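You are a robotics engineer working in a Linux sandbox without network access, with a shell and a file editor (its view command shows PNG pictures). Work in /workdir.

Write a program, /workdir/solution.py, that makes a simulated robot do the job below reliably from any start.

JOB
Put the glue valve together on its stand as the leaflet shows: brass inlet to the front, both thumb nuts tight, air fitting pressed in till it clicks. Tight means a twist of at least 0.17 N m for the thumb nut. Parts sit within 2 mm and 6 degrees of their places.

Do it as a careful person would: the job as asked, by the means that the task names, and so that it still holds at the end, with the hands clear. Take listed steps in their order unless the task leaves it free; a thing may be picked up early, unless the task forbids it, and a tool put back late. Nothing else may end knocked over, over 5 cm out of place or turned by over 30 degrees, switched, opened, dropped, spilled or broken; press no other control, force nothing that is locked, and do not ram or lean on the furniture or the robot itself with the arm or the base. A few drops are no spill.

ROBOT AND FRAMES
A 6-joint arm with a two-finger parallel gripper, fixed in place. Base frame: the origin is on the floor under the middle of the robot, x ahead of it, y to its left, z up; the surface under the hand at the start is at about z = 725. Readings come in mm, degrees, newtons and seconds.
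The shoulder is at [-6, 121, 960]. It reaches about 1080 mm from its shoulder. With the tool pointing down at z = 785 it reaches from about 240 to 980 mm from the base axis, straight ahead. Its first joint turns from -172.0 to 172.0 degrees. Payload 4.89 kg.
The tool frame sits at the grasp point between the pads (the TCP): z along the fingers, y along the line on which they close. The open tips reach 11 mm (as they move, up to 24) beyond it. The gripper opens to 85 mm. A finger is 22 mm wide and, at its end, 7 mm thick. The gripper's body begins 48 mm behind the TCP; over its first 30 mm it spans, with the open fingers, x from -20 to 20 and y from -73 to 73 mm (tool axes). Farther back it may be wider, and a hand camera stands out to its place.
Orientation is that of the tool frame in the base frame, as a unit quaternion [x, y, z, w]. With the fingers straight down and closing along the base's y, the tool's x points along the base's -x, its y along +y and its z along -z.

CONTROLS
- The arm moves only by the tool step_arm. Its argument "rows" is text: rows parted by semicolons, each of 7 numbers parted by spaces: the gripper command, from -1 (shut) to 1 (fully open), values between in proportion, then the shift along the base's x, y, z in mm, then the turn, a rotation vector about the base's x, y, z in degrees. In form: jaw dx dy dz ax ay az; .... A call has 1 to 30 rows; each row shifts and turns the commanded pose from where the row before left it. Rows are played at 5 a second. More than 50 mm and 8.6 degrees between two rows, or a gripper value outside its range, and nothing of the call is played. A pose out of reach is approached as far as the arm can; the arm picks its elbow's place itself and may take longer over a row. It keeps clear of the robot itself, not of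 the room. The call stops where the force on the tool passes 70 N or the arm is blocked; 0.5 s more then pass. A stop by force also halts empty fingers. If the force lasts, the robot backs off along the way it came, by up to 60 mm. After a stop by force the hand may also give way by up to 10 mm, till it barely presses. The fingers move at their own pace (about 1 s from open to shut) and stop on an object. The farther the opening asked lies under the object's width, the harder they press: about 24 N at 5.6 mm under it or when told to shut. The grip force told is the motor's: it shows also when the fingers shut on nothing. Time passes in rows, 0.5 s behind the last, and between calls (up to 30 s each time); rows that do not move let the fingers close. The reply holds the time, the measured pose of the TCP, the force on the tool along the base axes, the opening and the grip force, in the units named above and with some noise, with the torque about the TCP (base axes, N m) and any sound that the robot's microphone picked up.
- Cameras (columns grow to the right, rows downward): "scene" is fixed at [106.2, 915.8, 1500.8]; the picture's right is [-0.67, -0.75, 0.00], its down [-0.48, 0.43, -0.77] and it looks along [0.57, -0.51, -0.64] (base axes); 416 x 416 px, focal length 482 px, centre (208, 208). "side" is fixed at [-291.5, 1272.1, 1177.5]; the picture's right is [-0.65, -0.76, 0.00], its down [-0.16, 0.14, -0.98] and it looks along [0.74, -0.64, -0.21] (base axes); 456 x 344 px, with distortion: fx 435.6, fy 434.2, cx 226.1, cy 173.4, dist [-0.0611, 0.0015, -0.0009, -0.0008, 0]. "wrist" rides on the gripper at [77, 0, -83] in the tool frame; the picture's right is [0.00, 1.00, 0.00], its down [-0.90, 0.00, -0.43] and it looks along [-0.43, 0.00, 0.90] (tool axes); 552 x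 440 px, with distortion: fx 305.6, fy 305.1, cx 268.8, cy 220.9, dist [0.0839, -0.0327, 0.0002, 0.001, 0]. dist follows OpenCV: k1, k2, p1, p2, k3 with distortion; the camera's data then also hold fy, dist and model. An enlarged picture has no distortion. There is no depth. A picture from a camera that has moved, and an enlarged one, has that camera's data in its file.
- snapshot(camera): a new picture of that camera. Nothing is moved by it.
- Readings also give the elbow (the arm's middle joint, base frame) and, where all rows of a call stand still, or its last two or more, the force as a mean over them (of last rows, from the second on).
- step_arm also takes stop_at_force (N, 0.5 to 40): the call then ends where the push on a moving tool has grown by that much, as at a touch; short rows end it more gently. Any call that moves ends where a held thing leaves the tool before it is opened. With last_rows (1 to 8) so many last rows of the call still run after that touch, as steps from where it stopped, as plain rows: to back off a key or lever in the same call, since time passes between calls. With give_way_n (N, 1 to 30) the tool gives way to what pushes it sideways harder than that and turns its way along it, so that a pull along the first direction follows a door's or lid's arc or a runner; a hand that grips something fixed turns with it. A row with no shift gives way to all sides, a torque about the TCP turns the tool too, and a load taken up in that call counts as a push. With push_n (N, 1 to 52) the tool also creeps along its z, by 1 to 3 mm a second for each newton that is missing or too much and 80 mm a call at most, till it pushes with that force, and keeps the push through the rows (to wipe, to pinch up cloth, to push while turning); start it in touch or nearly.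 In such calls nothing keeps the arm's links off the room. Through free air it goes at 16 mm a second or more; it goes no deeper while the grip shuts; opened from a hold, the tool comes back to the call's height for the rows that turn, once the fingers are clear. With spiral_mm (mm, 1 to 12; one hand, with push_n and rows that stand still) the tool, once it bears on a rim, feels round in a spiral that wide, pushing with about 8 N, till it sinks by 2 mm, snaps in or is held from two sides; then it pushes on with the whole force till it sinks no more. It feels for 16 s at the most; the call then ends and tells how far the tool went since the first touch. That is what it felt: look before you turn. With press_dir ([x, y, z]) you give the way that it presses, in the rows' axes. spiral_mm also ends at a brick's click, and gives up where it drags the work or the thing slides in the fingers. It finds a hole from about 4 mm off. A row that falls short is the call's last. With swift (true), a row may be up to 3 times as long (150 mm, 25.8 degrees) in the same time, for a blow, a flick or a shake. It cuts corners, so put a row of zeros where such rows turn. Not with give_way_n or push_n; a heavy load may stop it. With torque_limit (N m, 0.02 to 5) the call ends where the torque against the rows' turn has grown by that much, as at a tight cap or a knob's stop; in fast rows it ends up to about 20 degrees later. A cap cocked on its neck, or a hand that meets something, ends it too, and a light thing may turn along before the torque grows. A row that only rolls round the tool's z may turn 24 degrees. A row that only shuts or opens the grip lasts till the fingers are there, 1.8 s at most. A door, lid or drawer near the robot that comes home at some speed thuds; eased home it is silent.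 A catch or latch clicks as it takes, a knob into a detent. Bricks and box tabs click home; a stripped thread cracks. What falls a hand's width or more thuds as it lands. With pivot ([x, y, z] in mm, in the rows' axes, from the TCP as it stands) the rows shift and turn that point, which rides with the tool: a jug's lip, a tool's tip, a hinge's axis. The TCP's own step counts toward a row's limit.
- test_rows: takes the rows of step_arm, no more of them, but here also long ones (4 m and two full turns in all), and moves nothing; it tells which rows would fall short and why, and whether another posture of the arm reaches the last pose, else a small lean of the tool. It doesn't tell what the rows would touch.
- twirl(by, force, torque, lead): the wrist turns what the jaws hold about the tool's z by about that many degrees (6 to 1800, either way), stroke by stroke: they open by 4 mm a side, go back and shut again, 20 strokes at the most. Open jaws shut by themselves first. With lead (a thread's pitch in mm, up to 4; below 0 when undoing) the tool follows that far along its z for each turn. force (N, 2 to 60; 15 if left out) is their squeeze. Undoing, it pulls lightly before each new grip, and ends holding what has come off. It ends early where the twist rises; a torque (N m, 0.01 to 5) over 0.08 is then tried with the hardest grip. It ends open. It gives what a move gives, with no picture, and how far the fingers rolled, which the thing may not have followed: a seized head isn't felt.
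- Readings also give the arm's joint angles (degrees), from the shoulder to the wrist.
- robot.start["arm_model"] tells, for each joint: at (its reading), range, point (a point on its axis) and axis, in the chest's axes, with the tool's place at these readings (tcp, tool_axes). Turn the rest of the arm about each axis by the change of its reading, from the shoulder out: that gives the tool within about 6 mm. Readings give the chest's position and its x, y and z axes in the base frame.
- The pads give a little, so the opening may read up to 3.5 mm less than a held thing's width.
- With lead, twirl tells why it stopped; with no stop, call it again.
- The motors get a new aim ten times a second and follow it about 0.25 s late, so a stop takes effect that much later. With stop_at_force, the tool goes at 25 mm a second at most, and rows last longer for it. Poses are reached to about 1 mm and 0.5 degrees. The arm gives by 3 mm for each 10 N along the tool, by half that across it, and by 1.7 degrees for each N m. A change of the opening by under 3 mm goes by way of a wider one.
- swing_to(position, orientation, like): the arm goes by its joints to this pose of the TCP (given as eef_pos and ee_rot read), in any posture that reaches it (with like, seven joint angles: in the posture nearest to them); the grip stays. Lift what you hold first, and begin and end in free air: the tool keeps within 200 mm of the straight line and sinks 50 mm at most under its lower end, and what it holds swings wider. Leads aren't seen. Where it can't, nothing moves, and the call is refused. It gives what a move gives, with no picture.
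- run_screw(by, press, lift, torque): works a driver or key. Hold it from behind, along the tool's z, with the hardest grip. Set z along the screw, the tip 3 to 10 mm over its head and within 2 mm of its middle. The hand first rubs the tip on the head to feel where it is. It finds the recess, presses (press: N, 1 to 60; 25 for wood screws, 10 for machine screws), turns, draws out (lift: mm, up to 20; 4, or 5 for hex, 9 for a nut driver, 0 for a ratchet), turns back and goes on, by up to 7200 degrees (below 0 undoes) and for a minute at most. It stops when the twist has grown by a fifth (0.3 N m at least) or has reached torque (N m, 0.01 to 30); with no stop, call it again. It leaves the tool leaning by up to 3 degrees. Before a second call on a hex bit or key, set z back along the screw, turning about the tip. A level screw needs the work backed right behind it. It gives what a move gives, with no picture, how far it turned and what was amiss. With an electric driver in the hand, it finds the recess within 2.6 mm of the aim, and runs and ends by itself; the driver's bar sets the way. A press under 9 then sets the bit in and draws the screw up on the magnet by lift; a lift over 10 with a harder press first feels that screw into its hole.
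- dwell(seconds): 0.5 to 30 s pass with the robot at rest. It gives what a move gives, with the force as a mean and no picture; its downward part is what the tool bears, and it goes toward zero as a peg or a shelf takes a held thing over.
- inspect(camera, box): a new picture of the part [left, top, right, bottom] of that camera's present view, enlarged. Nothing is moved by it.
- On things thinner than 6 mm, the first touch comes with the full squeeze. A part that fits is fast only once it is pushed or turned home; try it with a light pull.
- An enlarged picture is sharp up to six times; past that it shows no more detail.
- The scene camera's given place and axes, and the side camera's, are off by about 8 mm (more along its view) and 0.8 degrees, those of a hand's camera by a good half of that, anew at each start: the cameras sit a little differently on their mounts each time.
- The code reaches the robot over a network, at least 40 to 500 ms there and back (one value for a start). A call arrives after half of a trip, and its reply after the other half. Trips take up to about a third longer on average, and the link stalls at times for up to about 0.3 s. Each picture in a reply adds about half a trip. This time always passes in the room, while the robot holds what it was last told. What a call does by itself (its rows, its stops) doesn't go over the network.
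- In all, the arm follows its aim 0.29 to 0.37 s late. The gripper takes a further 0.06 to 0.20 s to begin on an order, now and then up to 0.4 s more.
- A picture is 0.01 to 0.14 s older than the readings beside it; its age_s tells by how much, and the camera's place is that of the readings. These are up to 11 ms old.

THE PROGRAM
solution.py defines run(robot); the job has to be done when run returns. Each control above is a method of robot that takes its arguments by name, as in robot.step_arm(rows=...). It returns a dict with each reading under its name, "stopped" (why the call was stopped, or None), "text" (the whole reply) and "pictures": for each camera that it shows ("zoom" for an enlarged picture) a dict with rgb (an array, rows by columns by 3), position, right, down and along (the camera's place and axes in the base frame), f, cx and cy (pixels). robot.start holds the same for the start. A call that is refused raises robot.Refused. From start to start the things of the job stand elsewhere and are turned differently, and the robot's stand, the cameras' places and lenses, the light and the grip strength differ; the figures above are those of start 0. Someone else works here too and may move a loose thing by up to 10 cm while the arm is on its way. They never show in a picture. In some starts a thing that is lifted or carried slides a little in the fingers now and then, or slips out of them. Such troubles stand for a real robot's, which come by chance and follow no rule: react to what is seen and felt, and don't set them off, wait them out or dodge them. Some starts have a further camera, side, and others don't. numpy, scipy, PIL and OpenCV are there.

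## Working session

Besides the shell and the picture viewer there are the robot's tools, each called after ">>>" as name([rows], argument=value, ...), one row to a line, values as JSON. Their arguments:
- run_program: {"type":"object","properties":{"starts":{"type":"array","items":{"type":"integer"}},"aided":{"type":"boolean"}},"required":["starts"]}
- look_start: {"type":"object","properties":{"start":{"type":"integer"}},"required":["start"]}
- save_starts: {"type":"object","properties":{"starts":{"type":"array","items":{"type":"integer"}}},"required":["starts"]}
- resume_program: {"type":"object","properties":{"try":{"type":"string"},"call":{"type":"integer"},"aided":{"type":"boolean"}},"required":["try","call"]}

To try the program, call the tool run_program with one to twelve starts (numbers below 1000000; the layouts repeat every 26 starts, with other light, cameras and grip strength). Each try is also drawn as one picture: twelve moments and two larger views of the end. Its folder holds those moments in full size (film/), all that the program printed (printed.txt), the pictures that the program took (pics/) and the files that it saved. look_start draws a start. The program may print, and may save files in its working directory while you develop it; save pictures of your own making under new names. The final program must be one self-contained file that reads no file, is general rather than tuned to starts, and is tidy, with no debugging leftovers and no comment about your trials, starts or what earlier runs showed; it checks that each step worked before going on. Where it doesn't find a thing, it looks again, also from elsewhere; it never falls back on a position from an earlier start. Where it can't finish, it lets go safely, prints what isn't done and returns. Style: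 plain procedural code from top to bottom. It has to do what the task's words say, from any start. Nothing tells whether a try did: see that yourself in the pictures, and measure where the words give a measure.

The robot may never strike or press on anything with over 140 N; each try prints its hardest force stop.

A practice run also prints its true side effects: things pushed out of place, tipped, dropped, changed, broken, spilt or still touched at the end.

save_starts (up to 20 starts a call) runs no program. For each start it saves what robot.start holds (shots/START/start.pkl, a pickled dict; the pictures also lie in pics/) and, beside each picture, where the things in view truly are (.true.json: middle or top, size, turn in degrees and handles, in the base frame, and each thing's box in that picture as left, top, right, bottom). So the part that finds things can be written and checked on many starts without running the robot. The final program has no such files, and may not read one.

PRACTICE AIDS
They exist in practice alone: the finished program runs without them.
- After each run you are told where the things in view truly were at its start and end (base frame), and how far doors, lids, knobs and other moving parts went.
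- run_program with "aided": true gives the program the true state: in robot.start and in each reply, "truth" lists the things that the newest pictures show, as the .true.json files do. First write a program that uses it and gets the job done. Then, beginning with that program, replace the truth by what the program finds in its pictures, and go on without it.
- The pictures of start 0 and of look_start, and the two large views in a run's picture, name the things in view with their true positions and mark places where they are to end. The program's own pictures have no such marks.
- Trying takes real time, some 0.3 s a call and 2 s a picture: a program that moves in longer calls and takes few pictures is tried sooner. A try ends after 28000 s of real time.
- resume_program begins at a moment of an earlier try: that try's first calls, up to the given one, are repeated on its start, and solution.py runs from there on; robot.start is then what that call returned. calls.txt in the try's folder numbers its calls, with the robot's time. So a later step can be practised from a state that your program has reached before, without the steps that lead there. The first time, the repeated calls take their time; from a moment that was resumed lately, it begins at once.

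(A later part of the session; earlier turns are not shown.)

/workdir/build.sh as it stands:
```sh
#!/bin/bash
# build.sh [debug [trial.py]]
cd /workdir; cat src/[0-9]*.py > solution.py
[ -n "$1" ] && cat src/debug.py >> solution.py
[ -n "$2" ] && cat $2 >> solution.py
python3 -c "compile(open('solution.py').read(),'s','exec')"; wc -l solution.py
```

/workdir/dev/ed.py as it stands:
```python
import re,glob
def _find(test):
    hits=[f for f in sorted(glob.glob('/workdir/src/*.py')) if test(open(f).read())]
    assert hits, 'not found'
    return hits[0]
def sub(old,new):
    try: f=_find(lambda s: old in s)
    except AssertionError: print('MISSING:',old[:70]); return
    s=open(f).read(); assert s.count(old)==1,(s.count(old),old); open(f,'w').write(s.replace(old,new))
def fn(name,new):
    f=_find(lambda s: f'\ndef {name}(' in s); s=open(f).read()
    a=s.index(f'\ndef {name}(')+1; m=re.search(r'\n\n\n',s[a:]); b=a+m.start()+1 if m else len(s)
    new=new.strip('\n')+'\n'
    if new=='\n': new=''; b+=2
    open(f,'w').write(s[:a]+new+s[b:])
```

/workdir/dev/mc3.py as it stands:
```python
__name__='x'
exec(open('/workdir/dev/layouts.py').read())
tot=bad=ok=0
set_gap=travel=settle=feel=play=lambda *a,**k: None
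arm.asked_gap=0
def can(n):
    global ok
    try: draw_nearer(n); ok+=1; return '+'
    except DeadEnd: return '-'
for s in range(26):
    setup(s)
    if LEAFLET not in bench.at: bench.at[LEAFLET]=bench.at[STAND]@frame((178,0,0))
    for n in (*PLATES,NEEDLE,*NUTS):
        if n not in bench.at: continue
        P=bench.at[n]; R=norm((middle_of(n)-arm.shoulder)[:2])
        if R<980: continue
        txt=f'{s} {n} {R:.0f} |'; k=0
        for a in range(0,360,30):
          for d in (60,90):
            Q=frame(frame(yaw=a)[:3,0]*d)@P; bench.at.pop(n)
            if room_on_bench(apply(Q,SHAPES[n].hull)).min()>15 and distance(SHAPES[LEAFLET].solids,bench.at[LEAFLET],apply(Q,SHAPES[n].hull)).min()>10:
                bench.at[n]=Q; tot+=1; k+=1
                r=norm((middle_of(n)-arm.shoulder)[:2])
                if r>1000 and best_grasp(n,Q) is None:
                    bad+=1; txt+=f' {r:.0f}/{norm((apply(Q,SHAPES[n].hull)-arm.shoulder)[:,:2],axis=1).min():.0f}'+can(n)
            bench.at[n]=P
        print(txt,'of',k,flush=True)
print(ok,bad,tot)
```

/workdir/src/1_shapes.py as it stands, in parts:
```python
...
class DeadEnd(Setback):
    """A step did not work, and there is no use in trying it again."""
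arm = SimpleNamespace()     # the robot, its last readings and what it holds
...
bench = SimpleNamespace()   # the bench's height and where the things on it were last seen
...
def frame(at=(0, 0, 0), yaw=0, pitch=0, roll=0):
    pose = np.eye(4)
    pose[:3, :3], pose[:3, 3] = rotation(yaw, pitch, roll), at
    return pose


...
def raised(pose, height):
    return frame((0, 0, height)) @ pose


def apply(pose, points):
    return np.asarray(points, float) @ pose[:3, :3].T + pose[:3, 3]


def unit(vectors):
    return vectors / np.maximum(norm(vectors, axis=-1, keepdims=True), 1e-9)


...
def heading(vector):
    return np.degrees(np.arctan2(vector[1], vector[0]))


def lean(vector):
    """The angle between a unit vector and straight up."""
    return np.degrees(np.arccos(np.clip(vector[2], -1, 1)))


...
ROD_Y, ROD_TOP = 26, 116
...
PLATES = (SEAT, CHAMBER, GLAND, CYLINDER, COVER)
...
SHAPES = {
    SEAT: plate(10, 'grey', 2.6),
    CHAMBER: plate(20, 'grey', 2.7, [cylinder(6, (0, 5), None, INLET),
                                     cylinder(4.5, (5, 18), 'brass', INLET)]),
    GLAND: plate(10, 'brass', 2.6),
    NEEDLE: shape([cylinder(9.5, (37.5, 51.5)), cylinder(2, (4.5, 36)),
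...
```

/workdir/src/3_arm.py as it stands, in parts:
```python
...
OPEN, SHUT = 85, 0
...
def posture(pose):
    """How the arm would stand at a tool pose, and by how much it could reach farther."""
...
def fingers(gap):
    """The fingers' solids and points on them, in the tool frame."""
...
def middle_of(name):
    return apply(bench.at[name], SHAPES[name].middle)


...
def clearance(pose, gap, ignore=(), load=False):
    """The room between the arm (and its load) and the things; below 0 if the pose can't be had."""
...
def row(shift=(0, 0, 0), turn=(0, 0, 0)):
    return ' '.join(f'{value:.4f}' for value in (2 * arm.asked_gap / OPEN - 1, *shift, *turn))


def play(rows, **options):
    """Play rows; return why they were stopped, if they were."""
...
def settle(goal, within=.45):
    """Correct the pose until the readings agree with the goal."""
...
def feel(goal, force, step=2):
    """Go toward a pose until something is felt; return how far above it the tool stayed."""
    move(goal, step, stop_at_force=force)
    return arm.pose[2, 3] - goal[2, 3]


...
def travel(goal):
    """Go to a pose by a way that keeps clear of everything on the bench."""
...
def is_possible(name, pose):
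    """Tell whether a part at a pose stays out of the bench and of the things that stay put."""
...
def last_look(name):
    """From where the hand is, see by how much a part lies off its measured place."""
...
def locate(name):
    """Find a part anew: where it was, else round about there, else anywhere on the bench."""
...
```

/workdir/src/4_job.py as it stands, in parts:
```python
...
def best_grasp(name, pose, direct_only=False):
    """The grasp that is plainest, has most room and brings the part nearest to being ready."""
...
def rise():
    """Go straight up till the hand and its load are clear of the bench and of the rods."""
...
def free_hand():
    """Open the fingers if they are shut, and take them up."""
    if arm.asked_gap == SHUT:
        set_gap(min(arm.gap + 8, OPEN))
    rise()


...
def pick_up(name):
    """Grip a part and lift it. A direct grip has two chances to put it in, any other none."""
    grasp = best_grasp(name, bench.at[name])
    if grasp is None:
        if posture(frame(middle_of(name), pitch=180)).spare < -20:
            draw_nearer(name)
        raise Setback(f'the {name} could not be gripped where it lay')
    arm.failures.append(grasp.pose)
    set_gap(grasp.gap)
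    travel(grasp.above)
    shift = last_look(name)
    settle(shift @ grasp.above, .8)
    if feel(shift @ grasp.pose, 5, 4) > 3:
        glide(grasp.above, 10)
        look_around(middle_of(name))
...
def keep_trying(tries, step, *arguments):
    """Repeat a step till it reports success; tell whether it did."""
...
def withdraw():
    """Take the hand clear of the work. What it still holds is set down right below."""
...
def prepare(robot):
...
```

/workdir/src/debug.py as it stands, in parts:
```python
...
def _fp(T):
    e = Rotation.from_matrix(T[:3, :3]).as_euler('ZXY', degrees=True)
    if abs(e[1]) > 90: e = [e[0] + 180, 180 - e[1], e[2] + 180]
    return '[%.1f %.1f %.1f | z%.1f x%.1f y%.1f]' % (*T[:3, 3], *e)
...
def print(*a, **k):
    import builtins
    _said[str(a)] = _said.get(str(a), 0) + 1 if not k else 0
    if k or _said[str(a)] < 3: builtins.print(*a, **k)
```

>>> run_program(starts=[4,19], aided=true)

```text
start 4: the program ran to its end; ended at 240 s after 166 calls; force stops 0; side effects: none; picture: runs/066_start4/film.png
truly, at the start (base frame, mm): seat plate middle [592.0, 549.0, 730.0], turned 119.0 degrees; glue chamber middle [751.0, 674.0, 735.0], turned 81.0 degrees; gland plate middle [727.0, 806.0, 730.0], turned 0.0 degrees; air cylinder middle [762.0, 110.0, 736.0], turned 170.0 degrees; cylinder cover middle [609.0, 431.0, 730.0], turned -44.0 degrees; piston needle middle [832.0, 251.0, 734.0], turned 45.0 degrees; thumb nut middle [625.0, 676.0, 733.0], turned 21.0 degrees; thumb nut middle [730.0, 543.0, 733.0], turned -36.0 degrees; air fitting middle [810.0, 300.0, 774.0], turned 0.0 degrees
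truly, at the end (base frame, mm): seat plate middle [592.0, 549.0, 730.0], turned 119.0 degrees; glue chamber middle [751.0, 674.0, 735.0], turned 81.0 degrees; gland plate middle [653.0, 744.0, 730.0], turned -23.0 degrees; air cylinder middle [762.0, 110.0, 736.0], turned 170.0 degrees; cylinder cover middle [609.0, 431.0, 730.0], turned -44.0 degrees; piston needle middle [832.0, 251.0, 734.0], turned 45.0 degrees; thumb nut middle [625.0, 676.0, 733.0], turned 21.0 degrees; thumb nut middle [730.0, 543.0, 733.0], turned -36.0 degrees; air fitting middle [810.0, 300.0, 774.0], turned 0.0 degrees; leaflet middle [959.0, 566.0, 858.0], turned -80.0 degrees
gland plate (12,) radius 1046.0 -> 951.0 [652.8 744.3 725.2 | z67.6 x0.0 y0.0]
gland plate (5,) radius 952.0 -> 951.0 [653.0 744.0 725.2 | z67.0 x0.0 y0.0]

start 19: the program ran to its end; ended at 270 s after 167 calls; force stops 0; side effects: none; picture: runs/066_start19/film.png
truly, at the start (base frame, mm): seat plate middle [825.0, 326.0, 730.0], turned -3.0 degrees; glue chamber middle [857.0, 660.0, 735.0], turned 141.0 degrees; gland plate middle [751.0, 562.0, 730.0], turned -32.0 degrees; air cylinder middle [568.0, 215.0, 736.0], turned 67.0 degrees; cylinder cover middle [562.0, 419.0, 730.0], turned -72.0 degrees; piston needle middle [671.0, 338.0, 740.0], turned 112.0 degrees; thumb nut middle [553.0, 625.0, 733.0], turned -11.0 degrees; thumb nut middle [675.0, 635.0, 733.0], turned -30.0 degrees; air fitting middle [760.0, 250.0, 774.0], turned 0.0 degrees
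truly, at the end (base frame, mm): seat plate middle [825.0, 326.0, 730.0], turned -3.0 degrees; glue chamber middle [851.0, 755.0, 735.0], turned 129.0 degrees; gland plate middle [751.0, 562.0, 730.0], turned -32.0 degrees; air cylinder middle [568.0, 215.0, 736.0], turned 67.0 degrees; cylinder cover middle [562.0, 419.0, 730.0], turned -72.0 degrees; piston needle middle [671.0, 338.0, 740.0], turned 112.0 degrees; thumb nut middle [553.0, 625.0, 733.0], turned -11.0 degrees; thumb nut middle [675.0, 635.0, 733.0], turned -30.0 degrees; air fitting middle [760.0, 250.0, 774.0], turned 0.0 degrees; leaflet middle [989.0, 390.0, 858.0], turned -90.0 degrees
glue chamber (12,) radius 1035.0 -> 1092.0 [843.0 748.5 725.1 | z-134.2 x-0.0 y0.0]
glue chamber (5,) radius 1092.0 -> 1094.0 [844.1 749.9 725.1 | z-140.5 x-0.0 y0.0]
```

```bash
cd /workdir && for s in 19 4; do grep "push_n" $(ls -d runs/*_start$s | tail -1)/log.txt | sed "s/{.*}//" | cut -c1-130; echo; done
```

```text
      #109 step_ 5x d[0. 0. 0.]  -> [824.7, 658.0, 751.3] F[-1.8, -1.7, 6.3] T[-0.02, 0.05, 0.0] gap0.0 g22.9  mean force: [-0.63,
      #110 step_ 3x d[-4.6 -3.8  0. ]  -> [822.9, 656.0, 751.2] F[6.3, 7.7, 11.3] T[0.19, -0.19, -0.03] gap0.0 g22.8  
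      #111 step_ 3x d[-4.6 -3.8  0. ]  -> [818.8, 652.5, 751.1] F[7.2, 7.3, 13.3] T[0.19, -0.2, 0.04] gap0.0 g22.1  
      #112 step_ 3x d[-4.6 -3.8  0. ]  -> [813.6, 648.1, 751.3] F[8.0, 6.9, 11.8] T[0.15, -0.23, 0.0] gap0.0 g22.9  
      #113 step_ 3x d[-4.6 -3.8  0. ]  -> [810.0, 644.7, 751.3] F[6.8, 6.5, 10.6] T[0.23, -0.26, 0.03] gap0.0 g22.3  
      #114 step_ 3x d[-4.6 -3.8  0. ]  -> [805.6, 640.7, 751.4] F[7.2, 6.8, 12.1] T[0.24, -0.22, 0.0] gap0.0 g22.2  
      #115 step_ 3x d[-4.6 -3.8  0. ]  -> [800.6, 636.8, 751.1] F[8.2, 6.7, 11.4] T[0.19, -0.22, -0.01] gap0.0 g23.5  
      #116 step_ 3x d[-4.6 -3.8  0. ]  -> [796.4, 633.4, 751.4] F[8.4, 7.0, 11.5] T[0.2, -0.23, 0.02] gap0.0 g22.7  
      #117 step_ 3x d[-4.6 -3.8  0. ]  -> [791.6, 629.3, 751.4] F[7.3, 6.8, 11.8] T[0.19, -0.23, 0.01] gap0.0 g22.3  
      #146 step_ 5x d[0. 0. 0.]  -> [807.0, 752.3, 769.8] F[-4.8, -4.7, 12.4] T[-0.05, 0.07, 0.0] gap0.1 g22.4  mean force: [-3.98
      #147 step_ 3x d[-5.5 -2.4  0. ]  -> [803.7, 749.3, 770.0] F[2.7, -1.4, 12.9] T[0.04, -0.1, 0.01] gap0.1 g21.7  
      #148 step_ 3x d[-5.5 -2.4  0. ]  -> [799.3, 745.2, 768.8] F[2.1, -5.9, 10.2] T[-0.08, -0.09, -0.07] gap0.1 g23.1  
      #149 step_ 3x d[-5.5 -2.4  0. ]  -> [791.4, 744.3, 762.1] F[-1.3, -2.9, 2.5] T[-0.06, 0.03, -0.02] gap0.1 g22.5  
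      #150 step_ 3x d[-5.5 -2.4  0. ]  -> [786.3, 741.8, 755.4] F[-1.0, -3.4, 4.0] T[0.0, -0.01, -0.07] gap0.1 g22.4  
      #151 step_ 3x d[-5.5 -2.4  0. ]  -> [781.5, 739.7, 749.9] F[2.4, -0.8, 4.9] T[-0.01, -0.09, -0.03] gap0.1 g22.6  
      #152 step_ 3x d[-5.5 -2.4  0. ]  -> [778.5, 738.3, 749.7] F[9.1, 4.1, 11.4] T[0.17, -0.3, -0.01] gap0.1 g22.6  
      #153 step_ 3x d[-5.5 -2.4  0. ]  -> [773.6, 736.0, 749.7] F[9.5, 4.2, 12.3] T[0.18, -0.31, -0.01] gap0.1 g22.8  
      #154 step_ 3x d[-5.5 -2.4  0. ]  -> [768.3, 733.7, 749.7] F[9.4, 4.3, 12.4] T[0.2, -0.39, -0.03] gap0.1 g22.6  

      #112 step_ 5x d[0. 0. 0.]  -> [702.3, 793.5, 751.3] F[-4.1, -3.6, 13.2] T[-0.09, 0.06, 0.0] gap0.0 g22.4  mean force: [-1.8,
      #113 step_ 3x d[-3.8 -4.6  0. ]  -> [700.8, 791.7, 751.1] F[6.3, 7.9, 11.6] T[0.23, -0.17, 0.0] gap0.0 g23.0  
      #114 step_ 3x d[-3.8 -4.6  0. ]  -> [696.7, 786.9, 751.2] F[6.9, 7.7, 11.7] T[0.21, -0.19, -0.02] gap0.0 g23.3  
      #115 step_ 3x d[-3.8 -4.6  0. ]  -> [693.2, 782.6, 751.1] F[7.7, 8.0, 12.6] T[0.21, -0.23, -0.01] gap0.0 g22.8  
      #116 step_ 3x d[-3.8 -4.6  0. ]  -> [688.1, 777.9, 751.1] F[5.3, 7.6, 11.6] T[0.17, -0.13, -0.02] gap0.0 g23.0  
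      #117 step_ 3x d[-3.8 -4.6  0. ]  -> [684.9, 773.9, 751.3] F[6.2, 8.7, 12.4] T[0.21, -0.17, 0.01] gap0.0 g21.7  
      #118 step_ 3x d[-3.8 -4.6  0. ]  -> [680.6, 769.1, 751.4] F[5.3, 8.9, 11.7] T[0.14, -0.13, 0.0] gap0.0 g22.0  
      #119 step_ 3x d[-3.8 -4.6  0. ]  -> [677.1, 764.7, 751.5] F[6.1, 8.3, 12.5] T[0.16, -0.14, 0.01] gap0.0 g23.2  
      #120 step_ 3x d[-3.8 -4.6  0. ]  -> [673.0, 760.3, 751.5] F[5.0, 7.8, 11.4] T[0.13, -0.14, -0.04] gap0.0 g23.0  
      #148 step_ 5x d[0. 0. 0.]  -> [619.2, 741.7, 761.1] F[-1.6, -1.7, 12.7] T[-0.03, 0.03, 0.01] gap0.0 g20.6  mean force: [-1.8
      #149 step_ 3x d[-3.7 -4.7  0. ]  -> [617.3, 738.0, 761.7] F[1.2, 2.1, 13.0] T[0.13, -0.05, 0.0] gap0.0 g21.3  
      #150 step_ 3x d[-3.7 -4.7  0. ]  -> [613.2, 732.4, 758.5] F[2.0, -0.8, 8.3] T[0.03, -0.06, -0.04] gap0.0 g20.5  
      #151 step_ 3x d[-3.7 -4.7  0. ]  -> [609.9, 727.4, 755.7] F[1.0, -1.5, 8.2] T[0.08, -0.05, -0.05] gap0.0 g20.8  
      #152 step_ 3x d[-3.7 -4.7  0. ]  -> [606.3, 722.2, 752.1] F[0.8, -1.0, 7.3] T[0.12, -0.05, 0.01] gap0.0 g21.0  
      #153 step_ 3x d[-3.7 -4.7  0. ]  -> [604.2, 719.9, 751.4] F[4.9, 6.8, 9.7] T[0.17, -0.12, 0.01] gap0.0 g21.1  
      #154 step_ 3x d[-3.7 -4.7  0. ]  -> [600.8, 716.0, 751.1] F[6.4, 8.4, 12.0] T[0.25, -0.16, -0.01] gap0.0 g21.0  
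      #155 step_ 3x d[-3.7 -4.7  0. ]  -> [597.1, 711.0, 751.2] F[6.3, 8.6, 13.2] T[0.25, -0.23, -0.03] gap0.0 g20.8  
      #156 step_ 3x d[-3.7 -4.7  0. ]  -> [593.4, 706.3, 751.3] F[6.3, 7.7, 10.8] T[0.25, -0.15, -0.02] gap0.0 g20.8  
```

```bash
cd /workdir && cat > /tmp/e.py <<'EOF'
exec(open('/workdir/dev/ed.py').read())
fn('fingertip_poses','')
fn('draw_nearer','''
def draw_nearer(name):
    """Hook a corner of the shut fingers into a plate's nearest hole, and slide it nearer."""
    holes = apply(bench.at[name], [(0, y, 2 * SHAPES[name].middle[2]) for y in (-ROD_Y, ROD_Y)])
    hole = holes[norm(holes - arm.shoulder, axis=1).argmin()]
    outward, swerves = heading(hole - arm.shoulder), (0, -12, 12, -24, 24, -36, 36)
    for swerve, tilt, yaw, spin in product(swerves, range(30, 58, 3), swerves, (155, -150)):
        hand = frame(yaw=outward + yaw, pitch=180 - tilt) @ frame(yaw=spin)
        tips = apply(hand, fingers(SHUT)[1])
        hooked = frame(hole - tips[tips[:, 2].argmin()]) @ hand
        stroke = -45 * frame(yaw=outward + swerve)[:3, 0]
        shifts = ((0, 0, -2), (0, 0, 25), stroke / 2, stroke)
        if all(clearance(frame(shift) @ hooked, SHUT, [name]) > 4 for shift in shifts):
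            set_gap(SHUT)
            travel(raised(hooked, 25))
            hooked = last_look(name) @ hooked
            settle(raised(hooked, 6))
            feel(raised(hooked, -3), 4, 1)
            play([row()] * 3 + [row(stroke / 25)] * 25, push_n=8, press_dir=[0, 0, -1])
            rise()
            return
    raise DeadEnd(f'the {name} lies out of reach')
''')
EOF
python /tmp/e.py; cat > dev/t5.py <<'EOF'


def _trial(robot):
    prepare(robot); keep_trying(3, find_everything)
    name = max((n for n in PLATES if n in bench.at), key=lambda n: norm(middle_of(n) - arm.shoulder))
    for _ in range(2):
        try:
            free_hand(); locate(name); a = middle_of(name); g = best_grasp(name, bench.at[name])
            draw_nearer(name)
            free_hand(); locate(name); b = middle_of(name)
            print(name, 'grippable', g is not None, 'radius', norm((a - arm.shoulder)[:2]).round(), '->', norm((b - arm.shoulder)[:2]).round(), _fp(bench.at[name]))
        except Setback as e: print('SETBACK', e)
    withdraw()
EOF
./build.sh debug dev/t5.py; sed -i 's/for n in (\*PLATES,NEEDLE,\*NUTS)/for n in PLATES/' dev/mc3.py; python dev/mc3.py
```

```text
1762 solution.pyTraceback (most recent call last):
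  File "/workdir/dev/mc3.py", line 25, in <module>
    bad+=1; txt+=f' {r:.0f}/{norm((apply(Q,SHAPES[n].hull)-arm.shoulder)[:,:2],axis=1).min():.0f}'+can(n)
                                                                                                   ~~~^^^
  File "/workdir/dev/mc3.py", line 8, in can
    try: draw_nearer(n); ok+=1; return '+'
         ~~~~~~~~~~~^^^
  File "/workdir/src/4_job.py", line 209, in draw_nearer
    hooked = last_look(name) @ hooked
             ~~~~~~~~~^^^^^^
  File "/workdir/src/3_arm.py", line 500, in last_look
    picture = close_up(name, middle_of(name), form.radius + 12)
  File "/workdir/src/3_arm.py", line 459, in close_up
    picture = photograph(point, radius)
  File "/workdir/src/3_arm.py", line 250, in photograph
    zoom = arm.robot.inspect(camera='wrist', box=window)['pictures']['zoom']
           ^^^^^^^^^
AttributeError: 'types.SimpleNamespace' object has no attribute 'robot'
```

>>> run_program(starts=[0,4,7,19], aided=true)

```text
start 0: the program ran to its end; ended at 245 s after 159 calls; force stops 0; side effects: none; picture: runs/067_start0/film.png
truly, at the start (base frame, mm): seat plate middle [651.0, 517.0, 730.0], turned 46.0 degrees; glue chamber middle [816.0, 680.0, 735.0], turned 109.0 degrees; gland plate middle [744.0, 506.0, 730.0], turned 89.0 degrees; air cylinder middle [543.0, 177.0, 736.0], turned -99.0 degrees; cylinder cover middle [550.0, 462.0, 730.0], turned 153.0 degrees; piston needle middle [775.0, 354.0, 734.0], turned -109.0 degrees; thumb nut middle [638.0, 665.0, 733.0], turned -37.0 degrees; thumb nut middle [475.0, 475.0, 733.0], turned -33.0 degrees; air fitting middle [710.0, 250.0, 774.0], turned 0.0 degrees
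truly, at the end (base frame, mm): seat plate middle [651.0, 517.0, 730.0], turned 46.0 degrees; glue chamber middle [751.0, 623.0, 735.0], turned 105.0 degrees; gland plate middle [744.0, 506.0, 730.0], turned 89.0 degrees; air cylinder middle [543.0, 177.0, 736.0], turned -99.0 degrees; cylinder cover middle [550.0, 462.0, 730.0], turned 153.0 degrees; piston needle middle [775.0, 354.0, 734.0], turned -109.0 degrees; thumb nut middle [638.0, 665.0, 733.0], turned -37.0 degrees; thumb nut middle [475.0, 475.0, 733.0], turned -33.0 degrees; air fitting middle [710.0, 250.0, 774.0], turned 0.0 degrees; leaflet middle [938.0, 393.0, 858.0], turned -89.0 degrees
glue chamber grippable True radius 1017.0 -> 973.0 [774.3 648.4 725.4 | z-162.2 x-0.0 y0.0]
glue chamber grippable True radius 973.0 -> 930.0 [742.1 620.4 725.4 | z-165.4 x-0.0 y-0.0]

start 4: the program ran to its end; ended at 251 s after 171 calls; force stops 0; side effects: none; picture: runs/067_start4/film.png
truly, at the start (base frame, mm): seat plate middle [592.0, 549.0, 730.0], turned 119.0 degrees; glue chamber middle [751.0, 674.0, 735.0], turned 81.0 degrees; gland plate middle [727.0, 806.0, 730.0], turned 0.0 degrees; air cylinder middle [762.0, 110.0, 736.0], turned 170.0 degrees; cylinder cover middle [609.0, 431.0, 730.0], turned -44.0 degrees; piston needle middle [832.0, 251.0, 734.0], turned 45.0 degrees; thumb nut middle [625.0, 676.0, 733.0], turned 21.0 degrees; thumb nut middle [730.0, 543.0, 733.0], turned -36.0 degrees; air fitting middle [810.0, 300.0, 774.0], turned 0.0 degrees
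truly, at the end (base frame, mm): seat plate middle [592.0, 549.0, 730.0], turned 119.0 degrees; glue chamber middle [751.0, 674.0, 735.0], turned 81.0 degrees; gland plate middle [681.0, 749.0, 730.0], turned 12.0 degrees; air cylinder middle [762.0, 110.0, 736.0], turned 170.0 degrees; cylinder cover middle [609.0, 431.0, 730.0], turned -44.0 degrees; piston needle middle [832.0, 251.0, 734.0], turned 45.0 degrees; thumb nut middle [625.0, 676.0, 733.0], turned 21.0 degrees; thumb nut middle [730.0, 543.0, 733.0], turned -36.0 degrees; air fitting middle [810.0, 300.0, 774.0], turned 0.0 degrees; leaflet middle [959.0, 566.0, 858.0], turned -80.0 degrees
gland plate grippable True radius 1047.0 -> 1010.0 [705.5 777.5 724.9 | z96.4 x-0.0 y0.0]
gland plate grippable True radius 1010.0 -> 973.0 [680.9 749.2 724.9 | z101.8 x-0.0 y0.0]

start 7: the program ran to its end; ended at 264 s after 157 calls; force stops 0; side effects: none; picture: runs/067_start7/film.png
truly, at the start (base frame, mm): seat plate middle [547.0, 302.0, 730.0], turned -3.0 degrees; glue chamber middle [799.0, 751.0, 735.0], turned 173.0 degrees; gland plate middle [793.0, 584.0, 730.0], turned 53.0 degrees; air cylinder middle [829.0, 283.0, 736.0], turned 91.0 degrees; cylinder cover middle [592.0, 433.0, 730.0], turned -139.0 degrees; piston needle middle [821.0, 496.0, 734.0], turned 166.0 degrees; thumb nut middle [599.0, 662.0, 733.0], turned -3.0 degrees; thumb nut middle [663.0, 617.0, 733.0], turned -146.0 degrees; air fitting middle [760.0, 300.0, 774.0], turned 0.0 degrees
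truly, at the end (base frame, mm): seat plate middle [547.0, 302.0, 730.0], turned -3.0 degrees; glue chamber middle [744.0, 697.0, 735.0], turned -172.0 degrees; gland plate middle [793.0, 584.0, 730.0], turned 53.0 degrees; air cylinder middle [829.0, 283.0, 736.0], turned 91.0 degrees; cylinder cover middle [592.0, 433.0, 730.0], turned -139.0 degrees; piston needle middle [821.0, 496.0, 734.0], turned 166.0 degrees; thumb nut middle [599.0, 662.0, 733.0], turned -3.0 degrees; thumb nut middle [663.0, 617.0, 733.0], turned -146.0 degrees; air fitting middle [760.0, 300.0, 774.0], turned 0.0 degrees; leaflet middle [993.0, 489.0, 858.0], turned -90.0 degrees
glue chamber grippable True radius 1054.0 -> 1016.0 [772.1 716.1 724.8 | z-86.5 x0.0 y0.0]
glue chamber grippable True radius 1016.0 -> 977.0 [745.7 688.6 724.8 | z-81.4 x0.0 y0.0]

start 19: the program ran to its end; ended at 249 s after 161 calls; force stops 0; side effects: none; picture: runs/067_start19/film.png
truly, at the start (base frame, mm): seat plate middle [825.0, 326.0, 730.0], turned -3.0 degrees; glue chamber middle [857.0, 660.0, 735.0], turned 141.0 degrees; gland plate middle [751.0, 562.0, 730.0], turned -32.0 degrees; air cylinder middle [568.0, 215.0, 736.0], turned 67.0 degrees; cylinder cover middle [562.0, 419.0, 730.0], turned -72.0 degrees; piston needle middle [671.0, 338.0, 740.0], turned 112.0 degrees; thumb nut middle [553.0, 625.0, 733.0], turned -11.0 degrees; thumb nut middle [675.0, 635.0, 733.0], turned -30.0 degrees; air fitting middle [760.0, 250.0, 774.0], turned 0.0 degrees
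truly, at the end (base frame, mm): seat plate middle [825.0, 326.0, 730.0], turned -3.0 degrees; glue chamber middle [796.0, 619.0, 735.0], turned 176.0 degrees; gland plate middle [751.0, 562.0, 730.0], turned -32.0 degrees; air cylinder middle [568.0, 215.0, 736.0], turned 67.0 degrees; cylinder cover middle [562.0, 419.0, 730.0], turned -72.0 degrees; piston needle middle [671.0, 338.0, 740.0], turned 112.0 degrees; thumb nut middle [553.0, 625.0, 733.0], turned -11.0 degrees; thumb nut middle [675.0, 635.0, 733.0], turned -30.0 degrees; air fitting middle [760.0, 250.0, 774.0], turned 0.0 degrees; leaflet middle [989.0, 390.0, 858.0], turned -90.0 degrees
glue chamber grippable True radius 1035.0 -> 997.0 [823.9 627.3 725.2 | z-119.1 x-0.0 y0.0]
glue chamber grippable True radius 997.0 -> 962.0 [795.9 609.7 725.2 | z-94.0 x-0.0 y-0.0]
```

```bash
cd /workdir && cat > /tmp/e.py <<'EOF'
exec(open('/workdir/dev/ed.py').read())
fn('draw_nearer','''
def best_hook(name):
    """A pose with a corner of the shut fingers in a plate's nearest hole, and a stroke inward."""
    holes = apply(bench.at[name], [(0, y, 2 * SHAPES[name].middle[2]) for y in (-ROD_Y, ROD_Y)])
    hole = holes[norm(holes - arm.shoulder, axis=1).argmin()]
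    outward, swerves = heading(hole - arm.shoulder), (0, -12, 12, -24, 24, -36, 36)
    for swerve, tilt, yaw, spin in product(swerves, range(30, 58, 3), swerves, (155, -150)):
        hand = frame(yaw=outward + yaw, pitch=180 - tilt) @ frame(yaw=spin)
        tips = apply(hand, fingers(SHUT)[1])
        hooked = frame(hole - tips[tips[:, 2].argmin()]) @ hand
        stroke = -45 * frame(yaw=outward + swerve)[:3, 0]
        shifts = ((0, 0, -2), (0, 0, 25), stroke / 2, stroke)
        if all(clearance(frame(shift) @ hooked, SHUT, [name]) > 4 for shift in shifts):
            return hooked, stroke
    raise DeadEnd(f'the {name} lies out of reach')


def draw_nearer(name):
    """Slide a plate toward the robot by one of its holes."""
    hooked, stroke = best_hook(name)
    set_gap(SHUT)
    travel(raised(hooked, 25))
    hooked = last_look(name) @ hooked
    settle(raised(hooked, 6))
    feel(raised(hooked, -3), 4, 1)
    play([row()] * 3 + [row(stroke / 25)] * 25, push_n=8, press_dir=[0, 0, -1])
    rise()
''')
sub('''        if posture(frame(middle_of(name), pitch=180)).spare < -20:
            draw_nearer(name)
''','''        far_out = norm(middle_of(name) - arm.shoulder) > 1000
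        if far_out and name in PLATES and lean(bench.at[name][:3, 2]) < 5:
            draw_nearer(name)
''')
EOF
python /tmp/e.py; sed -i 's/try: draw_nearer(n)/try: best_hook(n)/' dev/mc3.py; time python dev/mc3.py
cat > dev/t5.py <<'EOF'


def _trial(robot):
    prepare(robot); keep_trying(3, find_everything)
    name = max((n for n in PLATES if n in bench.at), key=lambda n: norm(middle_of(n) - arm.shoulder))
    for _ in range(3):
        try:
            free_hand(); locate(name); P = bench.at[name]
            if best_grasp(name, P) is None: break
            out = unit((middle_of(name) - arm.shoulder) * (1, 1, 0)); plan = None
            for d in range(84, 0, -4):
                for a in (0, 20, -20):
                    s = d * frame(yaw=a)[:3, :3] @ out
                    bench.at[name] = frame(s) @ P
                    if not is_possible(name, frame(s * 1.3) @ P) or norm((middle_of(name) - arm.shoulder)[:2]) > 1108: continue
                    try: h = best_hook(name)[0]
                    except DeadEnd: continue
                    if all(clearance(frame(-k * s) @ h, SHUT, [name]) > 4 for k in (.5, 1)): plan = frame(-s) @ h, s; break
                if plan: break
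            bench.at[name] = P
            if not plan: break
            h, s = plan
            set_gap(SHUT); travel(raised(h, 25)); h = last_look(name) @ h; settle(raised(h, 6)); feel(raised(h, -3), 4, 1)
            play([row()] * 3 + [row(s / 25)] * 25, push_n=8, press_dir=[0, 0, -1]); rise()
        except Setback as e: print('SETBACK', e)
    free_hand(); locate(name)
    print(name, 'grippable', best_grasp(name, bench.at[name]) is not None, 'radius', norm((middle_of(name) - arm.shoulder)[:2]).round())
    def take():
        free_hand(); locate(name); pick_up(name); return True
    print('taken', keep_trying(4, take)); keep_trying(2, put_down)
    withdraw()
EOF
./build.sh debug dev/t5.py
```

```text
0 glue chamber 1017 | 1062/1025- 1085/1049- 1076/1038- 1105/1067- 1074/1036+ 1103/1064- 1079/1040+ of 18
1 gland plate 984 | of 24
4 gland plate 1046 | 1085/1048+ 1106/1068- 1103/1066- 1131/1094- 1105/1069- 1135/1099- 1093/1057+ 1117/1081- 1081/1046+ of 20
7 glue chamber 1054 | 1096/1053- 1119/1075- 1111/1068- 1141/1097- 1112/1069- 1141/1098- 1097/1055+ 1119/1077- 1071/1029+ 1081/1039+ of 22
10 glue chamber 1015 | 1092/1047- 1105/1060+ of 19
19 glue chamber 1035 | 1094/1061- 1124/1091- 1091/1060- 1120/1088- 1074/1043+ 1094/1064- of 14
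22 glue chamber 983 | 1061/1035+ of 14
23 glue chamber 984 | of 19
11 35 150
1786 solution.py
real	0m57.064s
user	0m54.561s
sys	0m0.200s
```

>>> run_program(starts=[0,4,7,19], aided=true)

```text
start 0: the program ran to its end; ended at 315 s after 180 calls; force stops 0; side effects: none; picture: runs/068_start0/film.png
truly, at the start (base frame, mm): seat plate middle [651.0, 517.0, 730.0], turned 46.0 degrees; glue chamber middle [816.0, 680.0, 735.0], turned 109.0 degrees; gland plate middle [744.0, 506.0, 730.0], turned 89.0 degrees; air cylinder middle [543.0, 177.0, 736.0], turned -99.0 degrees; cylinder cover middle [550.0, 462.0, 730.0], turned 153.0 degrees; piston needle middle [775.0, 354.0, 734.0], turned -109.0 degrees; thumb nut middle [638.0, 665.0, 733.0], turned -37.0 degrees; thumb nut middle [475.0, 475.0, 733.0], turned -33.0 degrees; air fitting middle [710.0, 250.0, 774.0], turned 0.0 degrees
truly, at the end (base frame, mm): seat plate middle [651.0, 517.0, 730.0], turned 46.0 degrees; glue chamber middle [522.0, 604.0, 735.0], turned 119.0 degrees; gland plate middle [744.0, 506.0, 730.0], turned 89.0 degrees; air cylinder middle [543.0, 177.0, 736.0], turned -99.0 degrees; cylinder cover middle [550.0, 462.0, 730.0], turned 153.0 degrees; piston needle middle [775.0, 354.0, 734.0], turned -109.0 degrees; thumb nut middle [638.0, 665.0, 733.0], turned -37.0 degrees; thumb nut middle [475.0, 475.0, 733.0], turned -33.0 degrees; air fitting middle [710.0, 250.0, 774.0], turned 0.0 degrees
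glue chamber grippable False radius 1066.0
Setback: the glue chamber could not be gripped where it lay.
taken True

start 4: the program ran to its end; ended at 297 s after 194 calls; force stops 0; side effects: none; picture: runs/068_start4/film.png
truly, at the start (base frame, mm): seat plate middle [592.0, 549.0, 730.0], turned 119.0 degrees; glue chamber middle [751.0, 674.0, 735.0], turned 81.0 degrees; gland plate middle [727.0, 806.0, 730.0], turned 0.0 degrees; air cylinder middle [762.0, 110.0, 736.0], turned 170.0 degrees; cylinder cover middle [609.0, 431.0, 730.0], turned -44.0 degrees; piston needle middle [832.0, 251.0, 734.0], turned 45.0 degrees; thumb nut middle [625.0, 676.0, 733.0], turned 21.0 degrees; thumb nut middle [730.0, 543.0, 733.0], turned -36.0 degrees; air fitting middle [810.0, 300.0, 774.0], turned 0.0 degrees
truly, at the end (base frame, mm): seat plate middle [592.0, 549.0, 730.0], turned 119.0 degrees; glue chamber middle [751.0, 674.0, 735.0], turned 81.0 degrees; gland plate middle [443.0, 656.0, 730.0], turned -1.0 degrees; air cylinder middle [762.0, 110.0, 736.0], turned 170.0 degrees; cylinder cover middle [609.0, 431.0, 730.0], turned -44.0 degrees; piston needle middle [832.0, 251.0, 734.0], turned 45.0 degrees; thumb nut middle [625.0, 676.0, 733.0], turned 21.0 degrees; thumb nut middle [730.0, 543.0, 733.0], turned -36.0 degrees; air fitting middle [810.0, 300.0, 774.0], turned 0.0 degrees
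gland plate grippable False radius 1090.0
Setback: the gland plate could not be gripped where it lay.
taken True

start 7: the program ran to its end; ended at 347 s after 193 calls; force stops 0; side effects: none; picture: runs/068_start7/film.png
truly, at the start (base frame, mm): seat plate middle [547.0, 302.0, 730.0], turned -3.0 degrees; glue chamber middle [799.0, 751.0, 735.0], turned 173.0 degrees; gland plate middle [793.0, 584.0, 730.0], turned 53.0 degrees; air cylinder middle [829.0, 283.0, 736.0], turned 91.0 degrees; cylinder cover middle [592.0, 433.0, 730.0], turned -139.0 degrees; piston needle middle [821.0, 496.0, 734.0], turned 166.0 degrees; thumb nut middle [599.0, 662.0, 733.0], turned -3.0 degrees; thumb nut middle [663.0, 617.0, 733.0], turned -146.0 degrees; air fitting middle [760.0, 300.0, 774.0], turned 0.0 degrees
truly, at the end (base frame, mm): seat plate middle [547.0, 302.0, 730.0], turned -3.0 degrees; glue chamber middle [525.0, 549.0, 735.0], turned -180.0 degrees; gland plate middle [793.0, 584.0, 730.0], turned 53.0 degrees; air cylinder middle [829.0, 283.0, 736.0], turned 91.0 degrees; cylinder cover middle [592.0, 433.0, 730.0], turned -139.0 degrees; piston needle middle [821.0, 496.0, 734.0], turned 166.0 degrees; thumb nut middle [599.0, 662.0, 733.0], turned -3.0 degrees; thumb nut middle [663.0, 617.0, 733.0], turned -146.0 degrees; air fitting middle [760.0, 300.0, 774.0], turned 0.0 degrees
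glue chamber grippable False radius 1095.0
Setback: the glue chamber could not be gripped where it lay.
taken True

start 19: the program ran to its end; ended at 356 s after 205 calls; force stops 0; side effects: none; picture: runs/068_start19/film.png
truly, at the start (base frame, mm): seat plate middle [825.0, 326.0, 730.0], turned -3.0 degrees; glue chamber middle [857.0, 660.0, 735.0], turned 141.0 degrees; gland plate middle [751.0, 562.0, 730.0], turned -32.0 degrees; air cylinder middle [568.0, 215.0, 736.0], turned 67.0 degrees; cylinder cover middle [562.0, 419.0, 730.0], turned -72.0 degrees; piston needle middle [671.0, 338.0, 740.0], turned 112.0 degrees; thumb nut middle [553.0, 625.0, 733.0], turned -11.0 degrees; thumb nut middle [675.0, 635.0, 733.0], turned -30.0 degrees; air fitting middle [760.0, 250.0, 774.0], turned 0.0 degrees
truly, at the end (base frame, mm): seat plate middle [825.0, 326.0, 730.0], turned -3.0 degrees; glue chamber middle [455.0, 555.0, 735.0], turned 120.0 degrees; gland plate middle [751.0, 562.0, 730.0], turned -32.0 degrees; air cylinder middle [568.0, 215.0, 736.0], turned 67.0 degrees; cylinder cover middle [562.0, 419.0, 730.0], turned -72.0 degrees; piston needle middle [671.0, 338.0, 740.0], turned 112.0 degrees; thumb nut middle [553.0, 625.0, 733.0], turned -11.0 degrees; thumb nut middle [675.0, 635.0, 733.0], turned -30.0 degrees; air fitting middle [760.0, 250.0, 774.0], turned 0.0 degrees
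glue chamber grippable True radius 1058.0
Setback: the glue chamber could not be gripped where it lay.
Setback: the glue chamber has moved.
taken True
```

```bash
cd /workdir && ./build.sh && awk 'length>100' solution.py; cp solution.py bak/solution_069.py; cp -r src bak/src_j; python -m pyflakes solution.py 2>&1 | head; grep -n "truth\|debug\|open(" solution.py; python - <<'EOF'
import random
random.seed(991)
order=[7,0,19,4,17,10,22,1,3,5,11,13,9,18,20,21,23,24,25,2,6,8,12,14,15,16]
L=[random.randrange(4000,38000)*26+l for l in order]
print(L[:12]);print(L[12:24]);print(L[24:])
EOF
```

```text
1665 solution.py
python3.13: No module named pyflakes
[354959, 888238, 417969, 597250, 548305, 418480, 367064, 880933, 357035, 742825, 464865, 749749]
[919707, 411598, 147518, 583019, 306251, 552810, 793441, 504064, 675122, 509166, 874964, 351768]
[251409, 818730]
```

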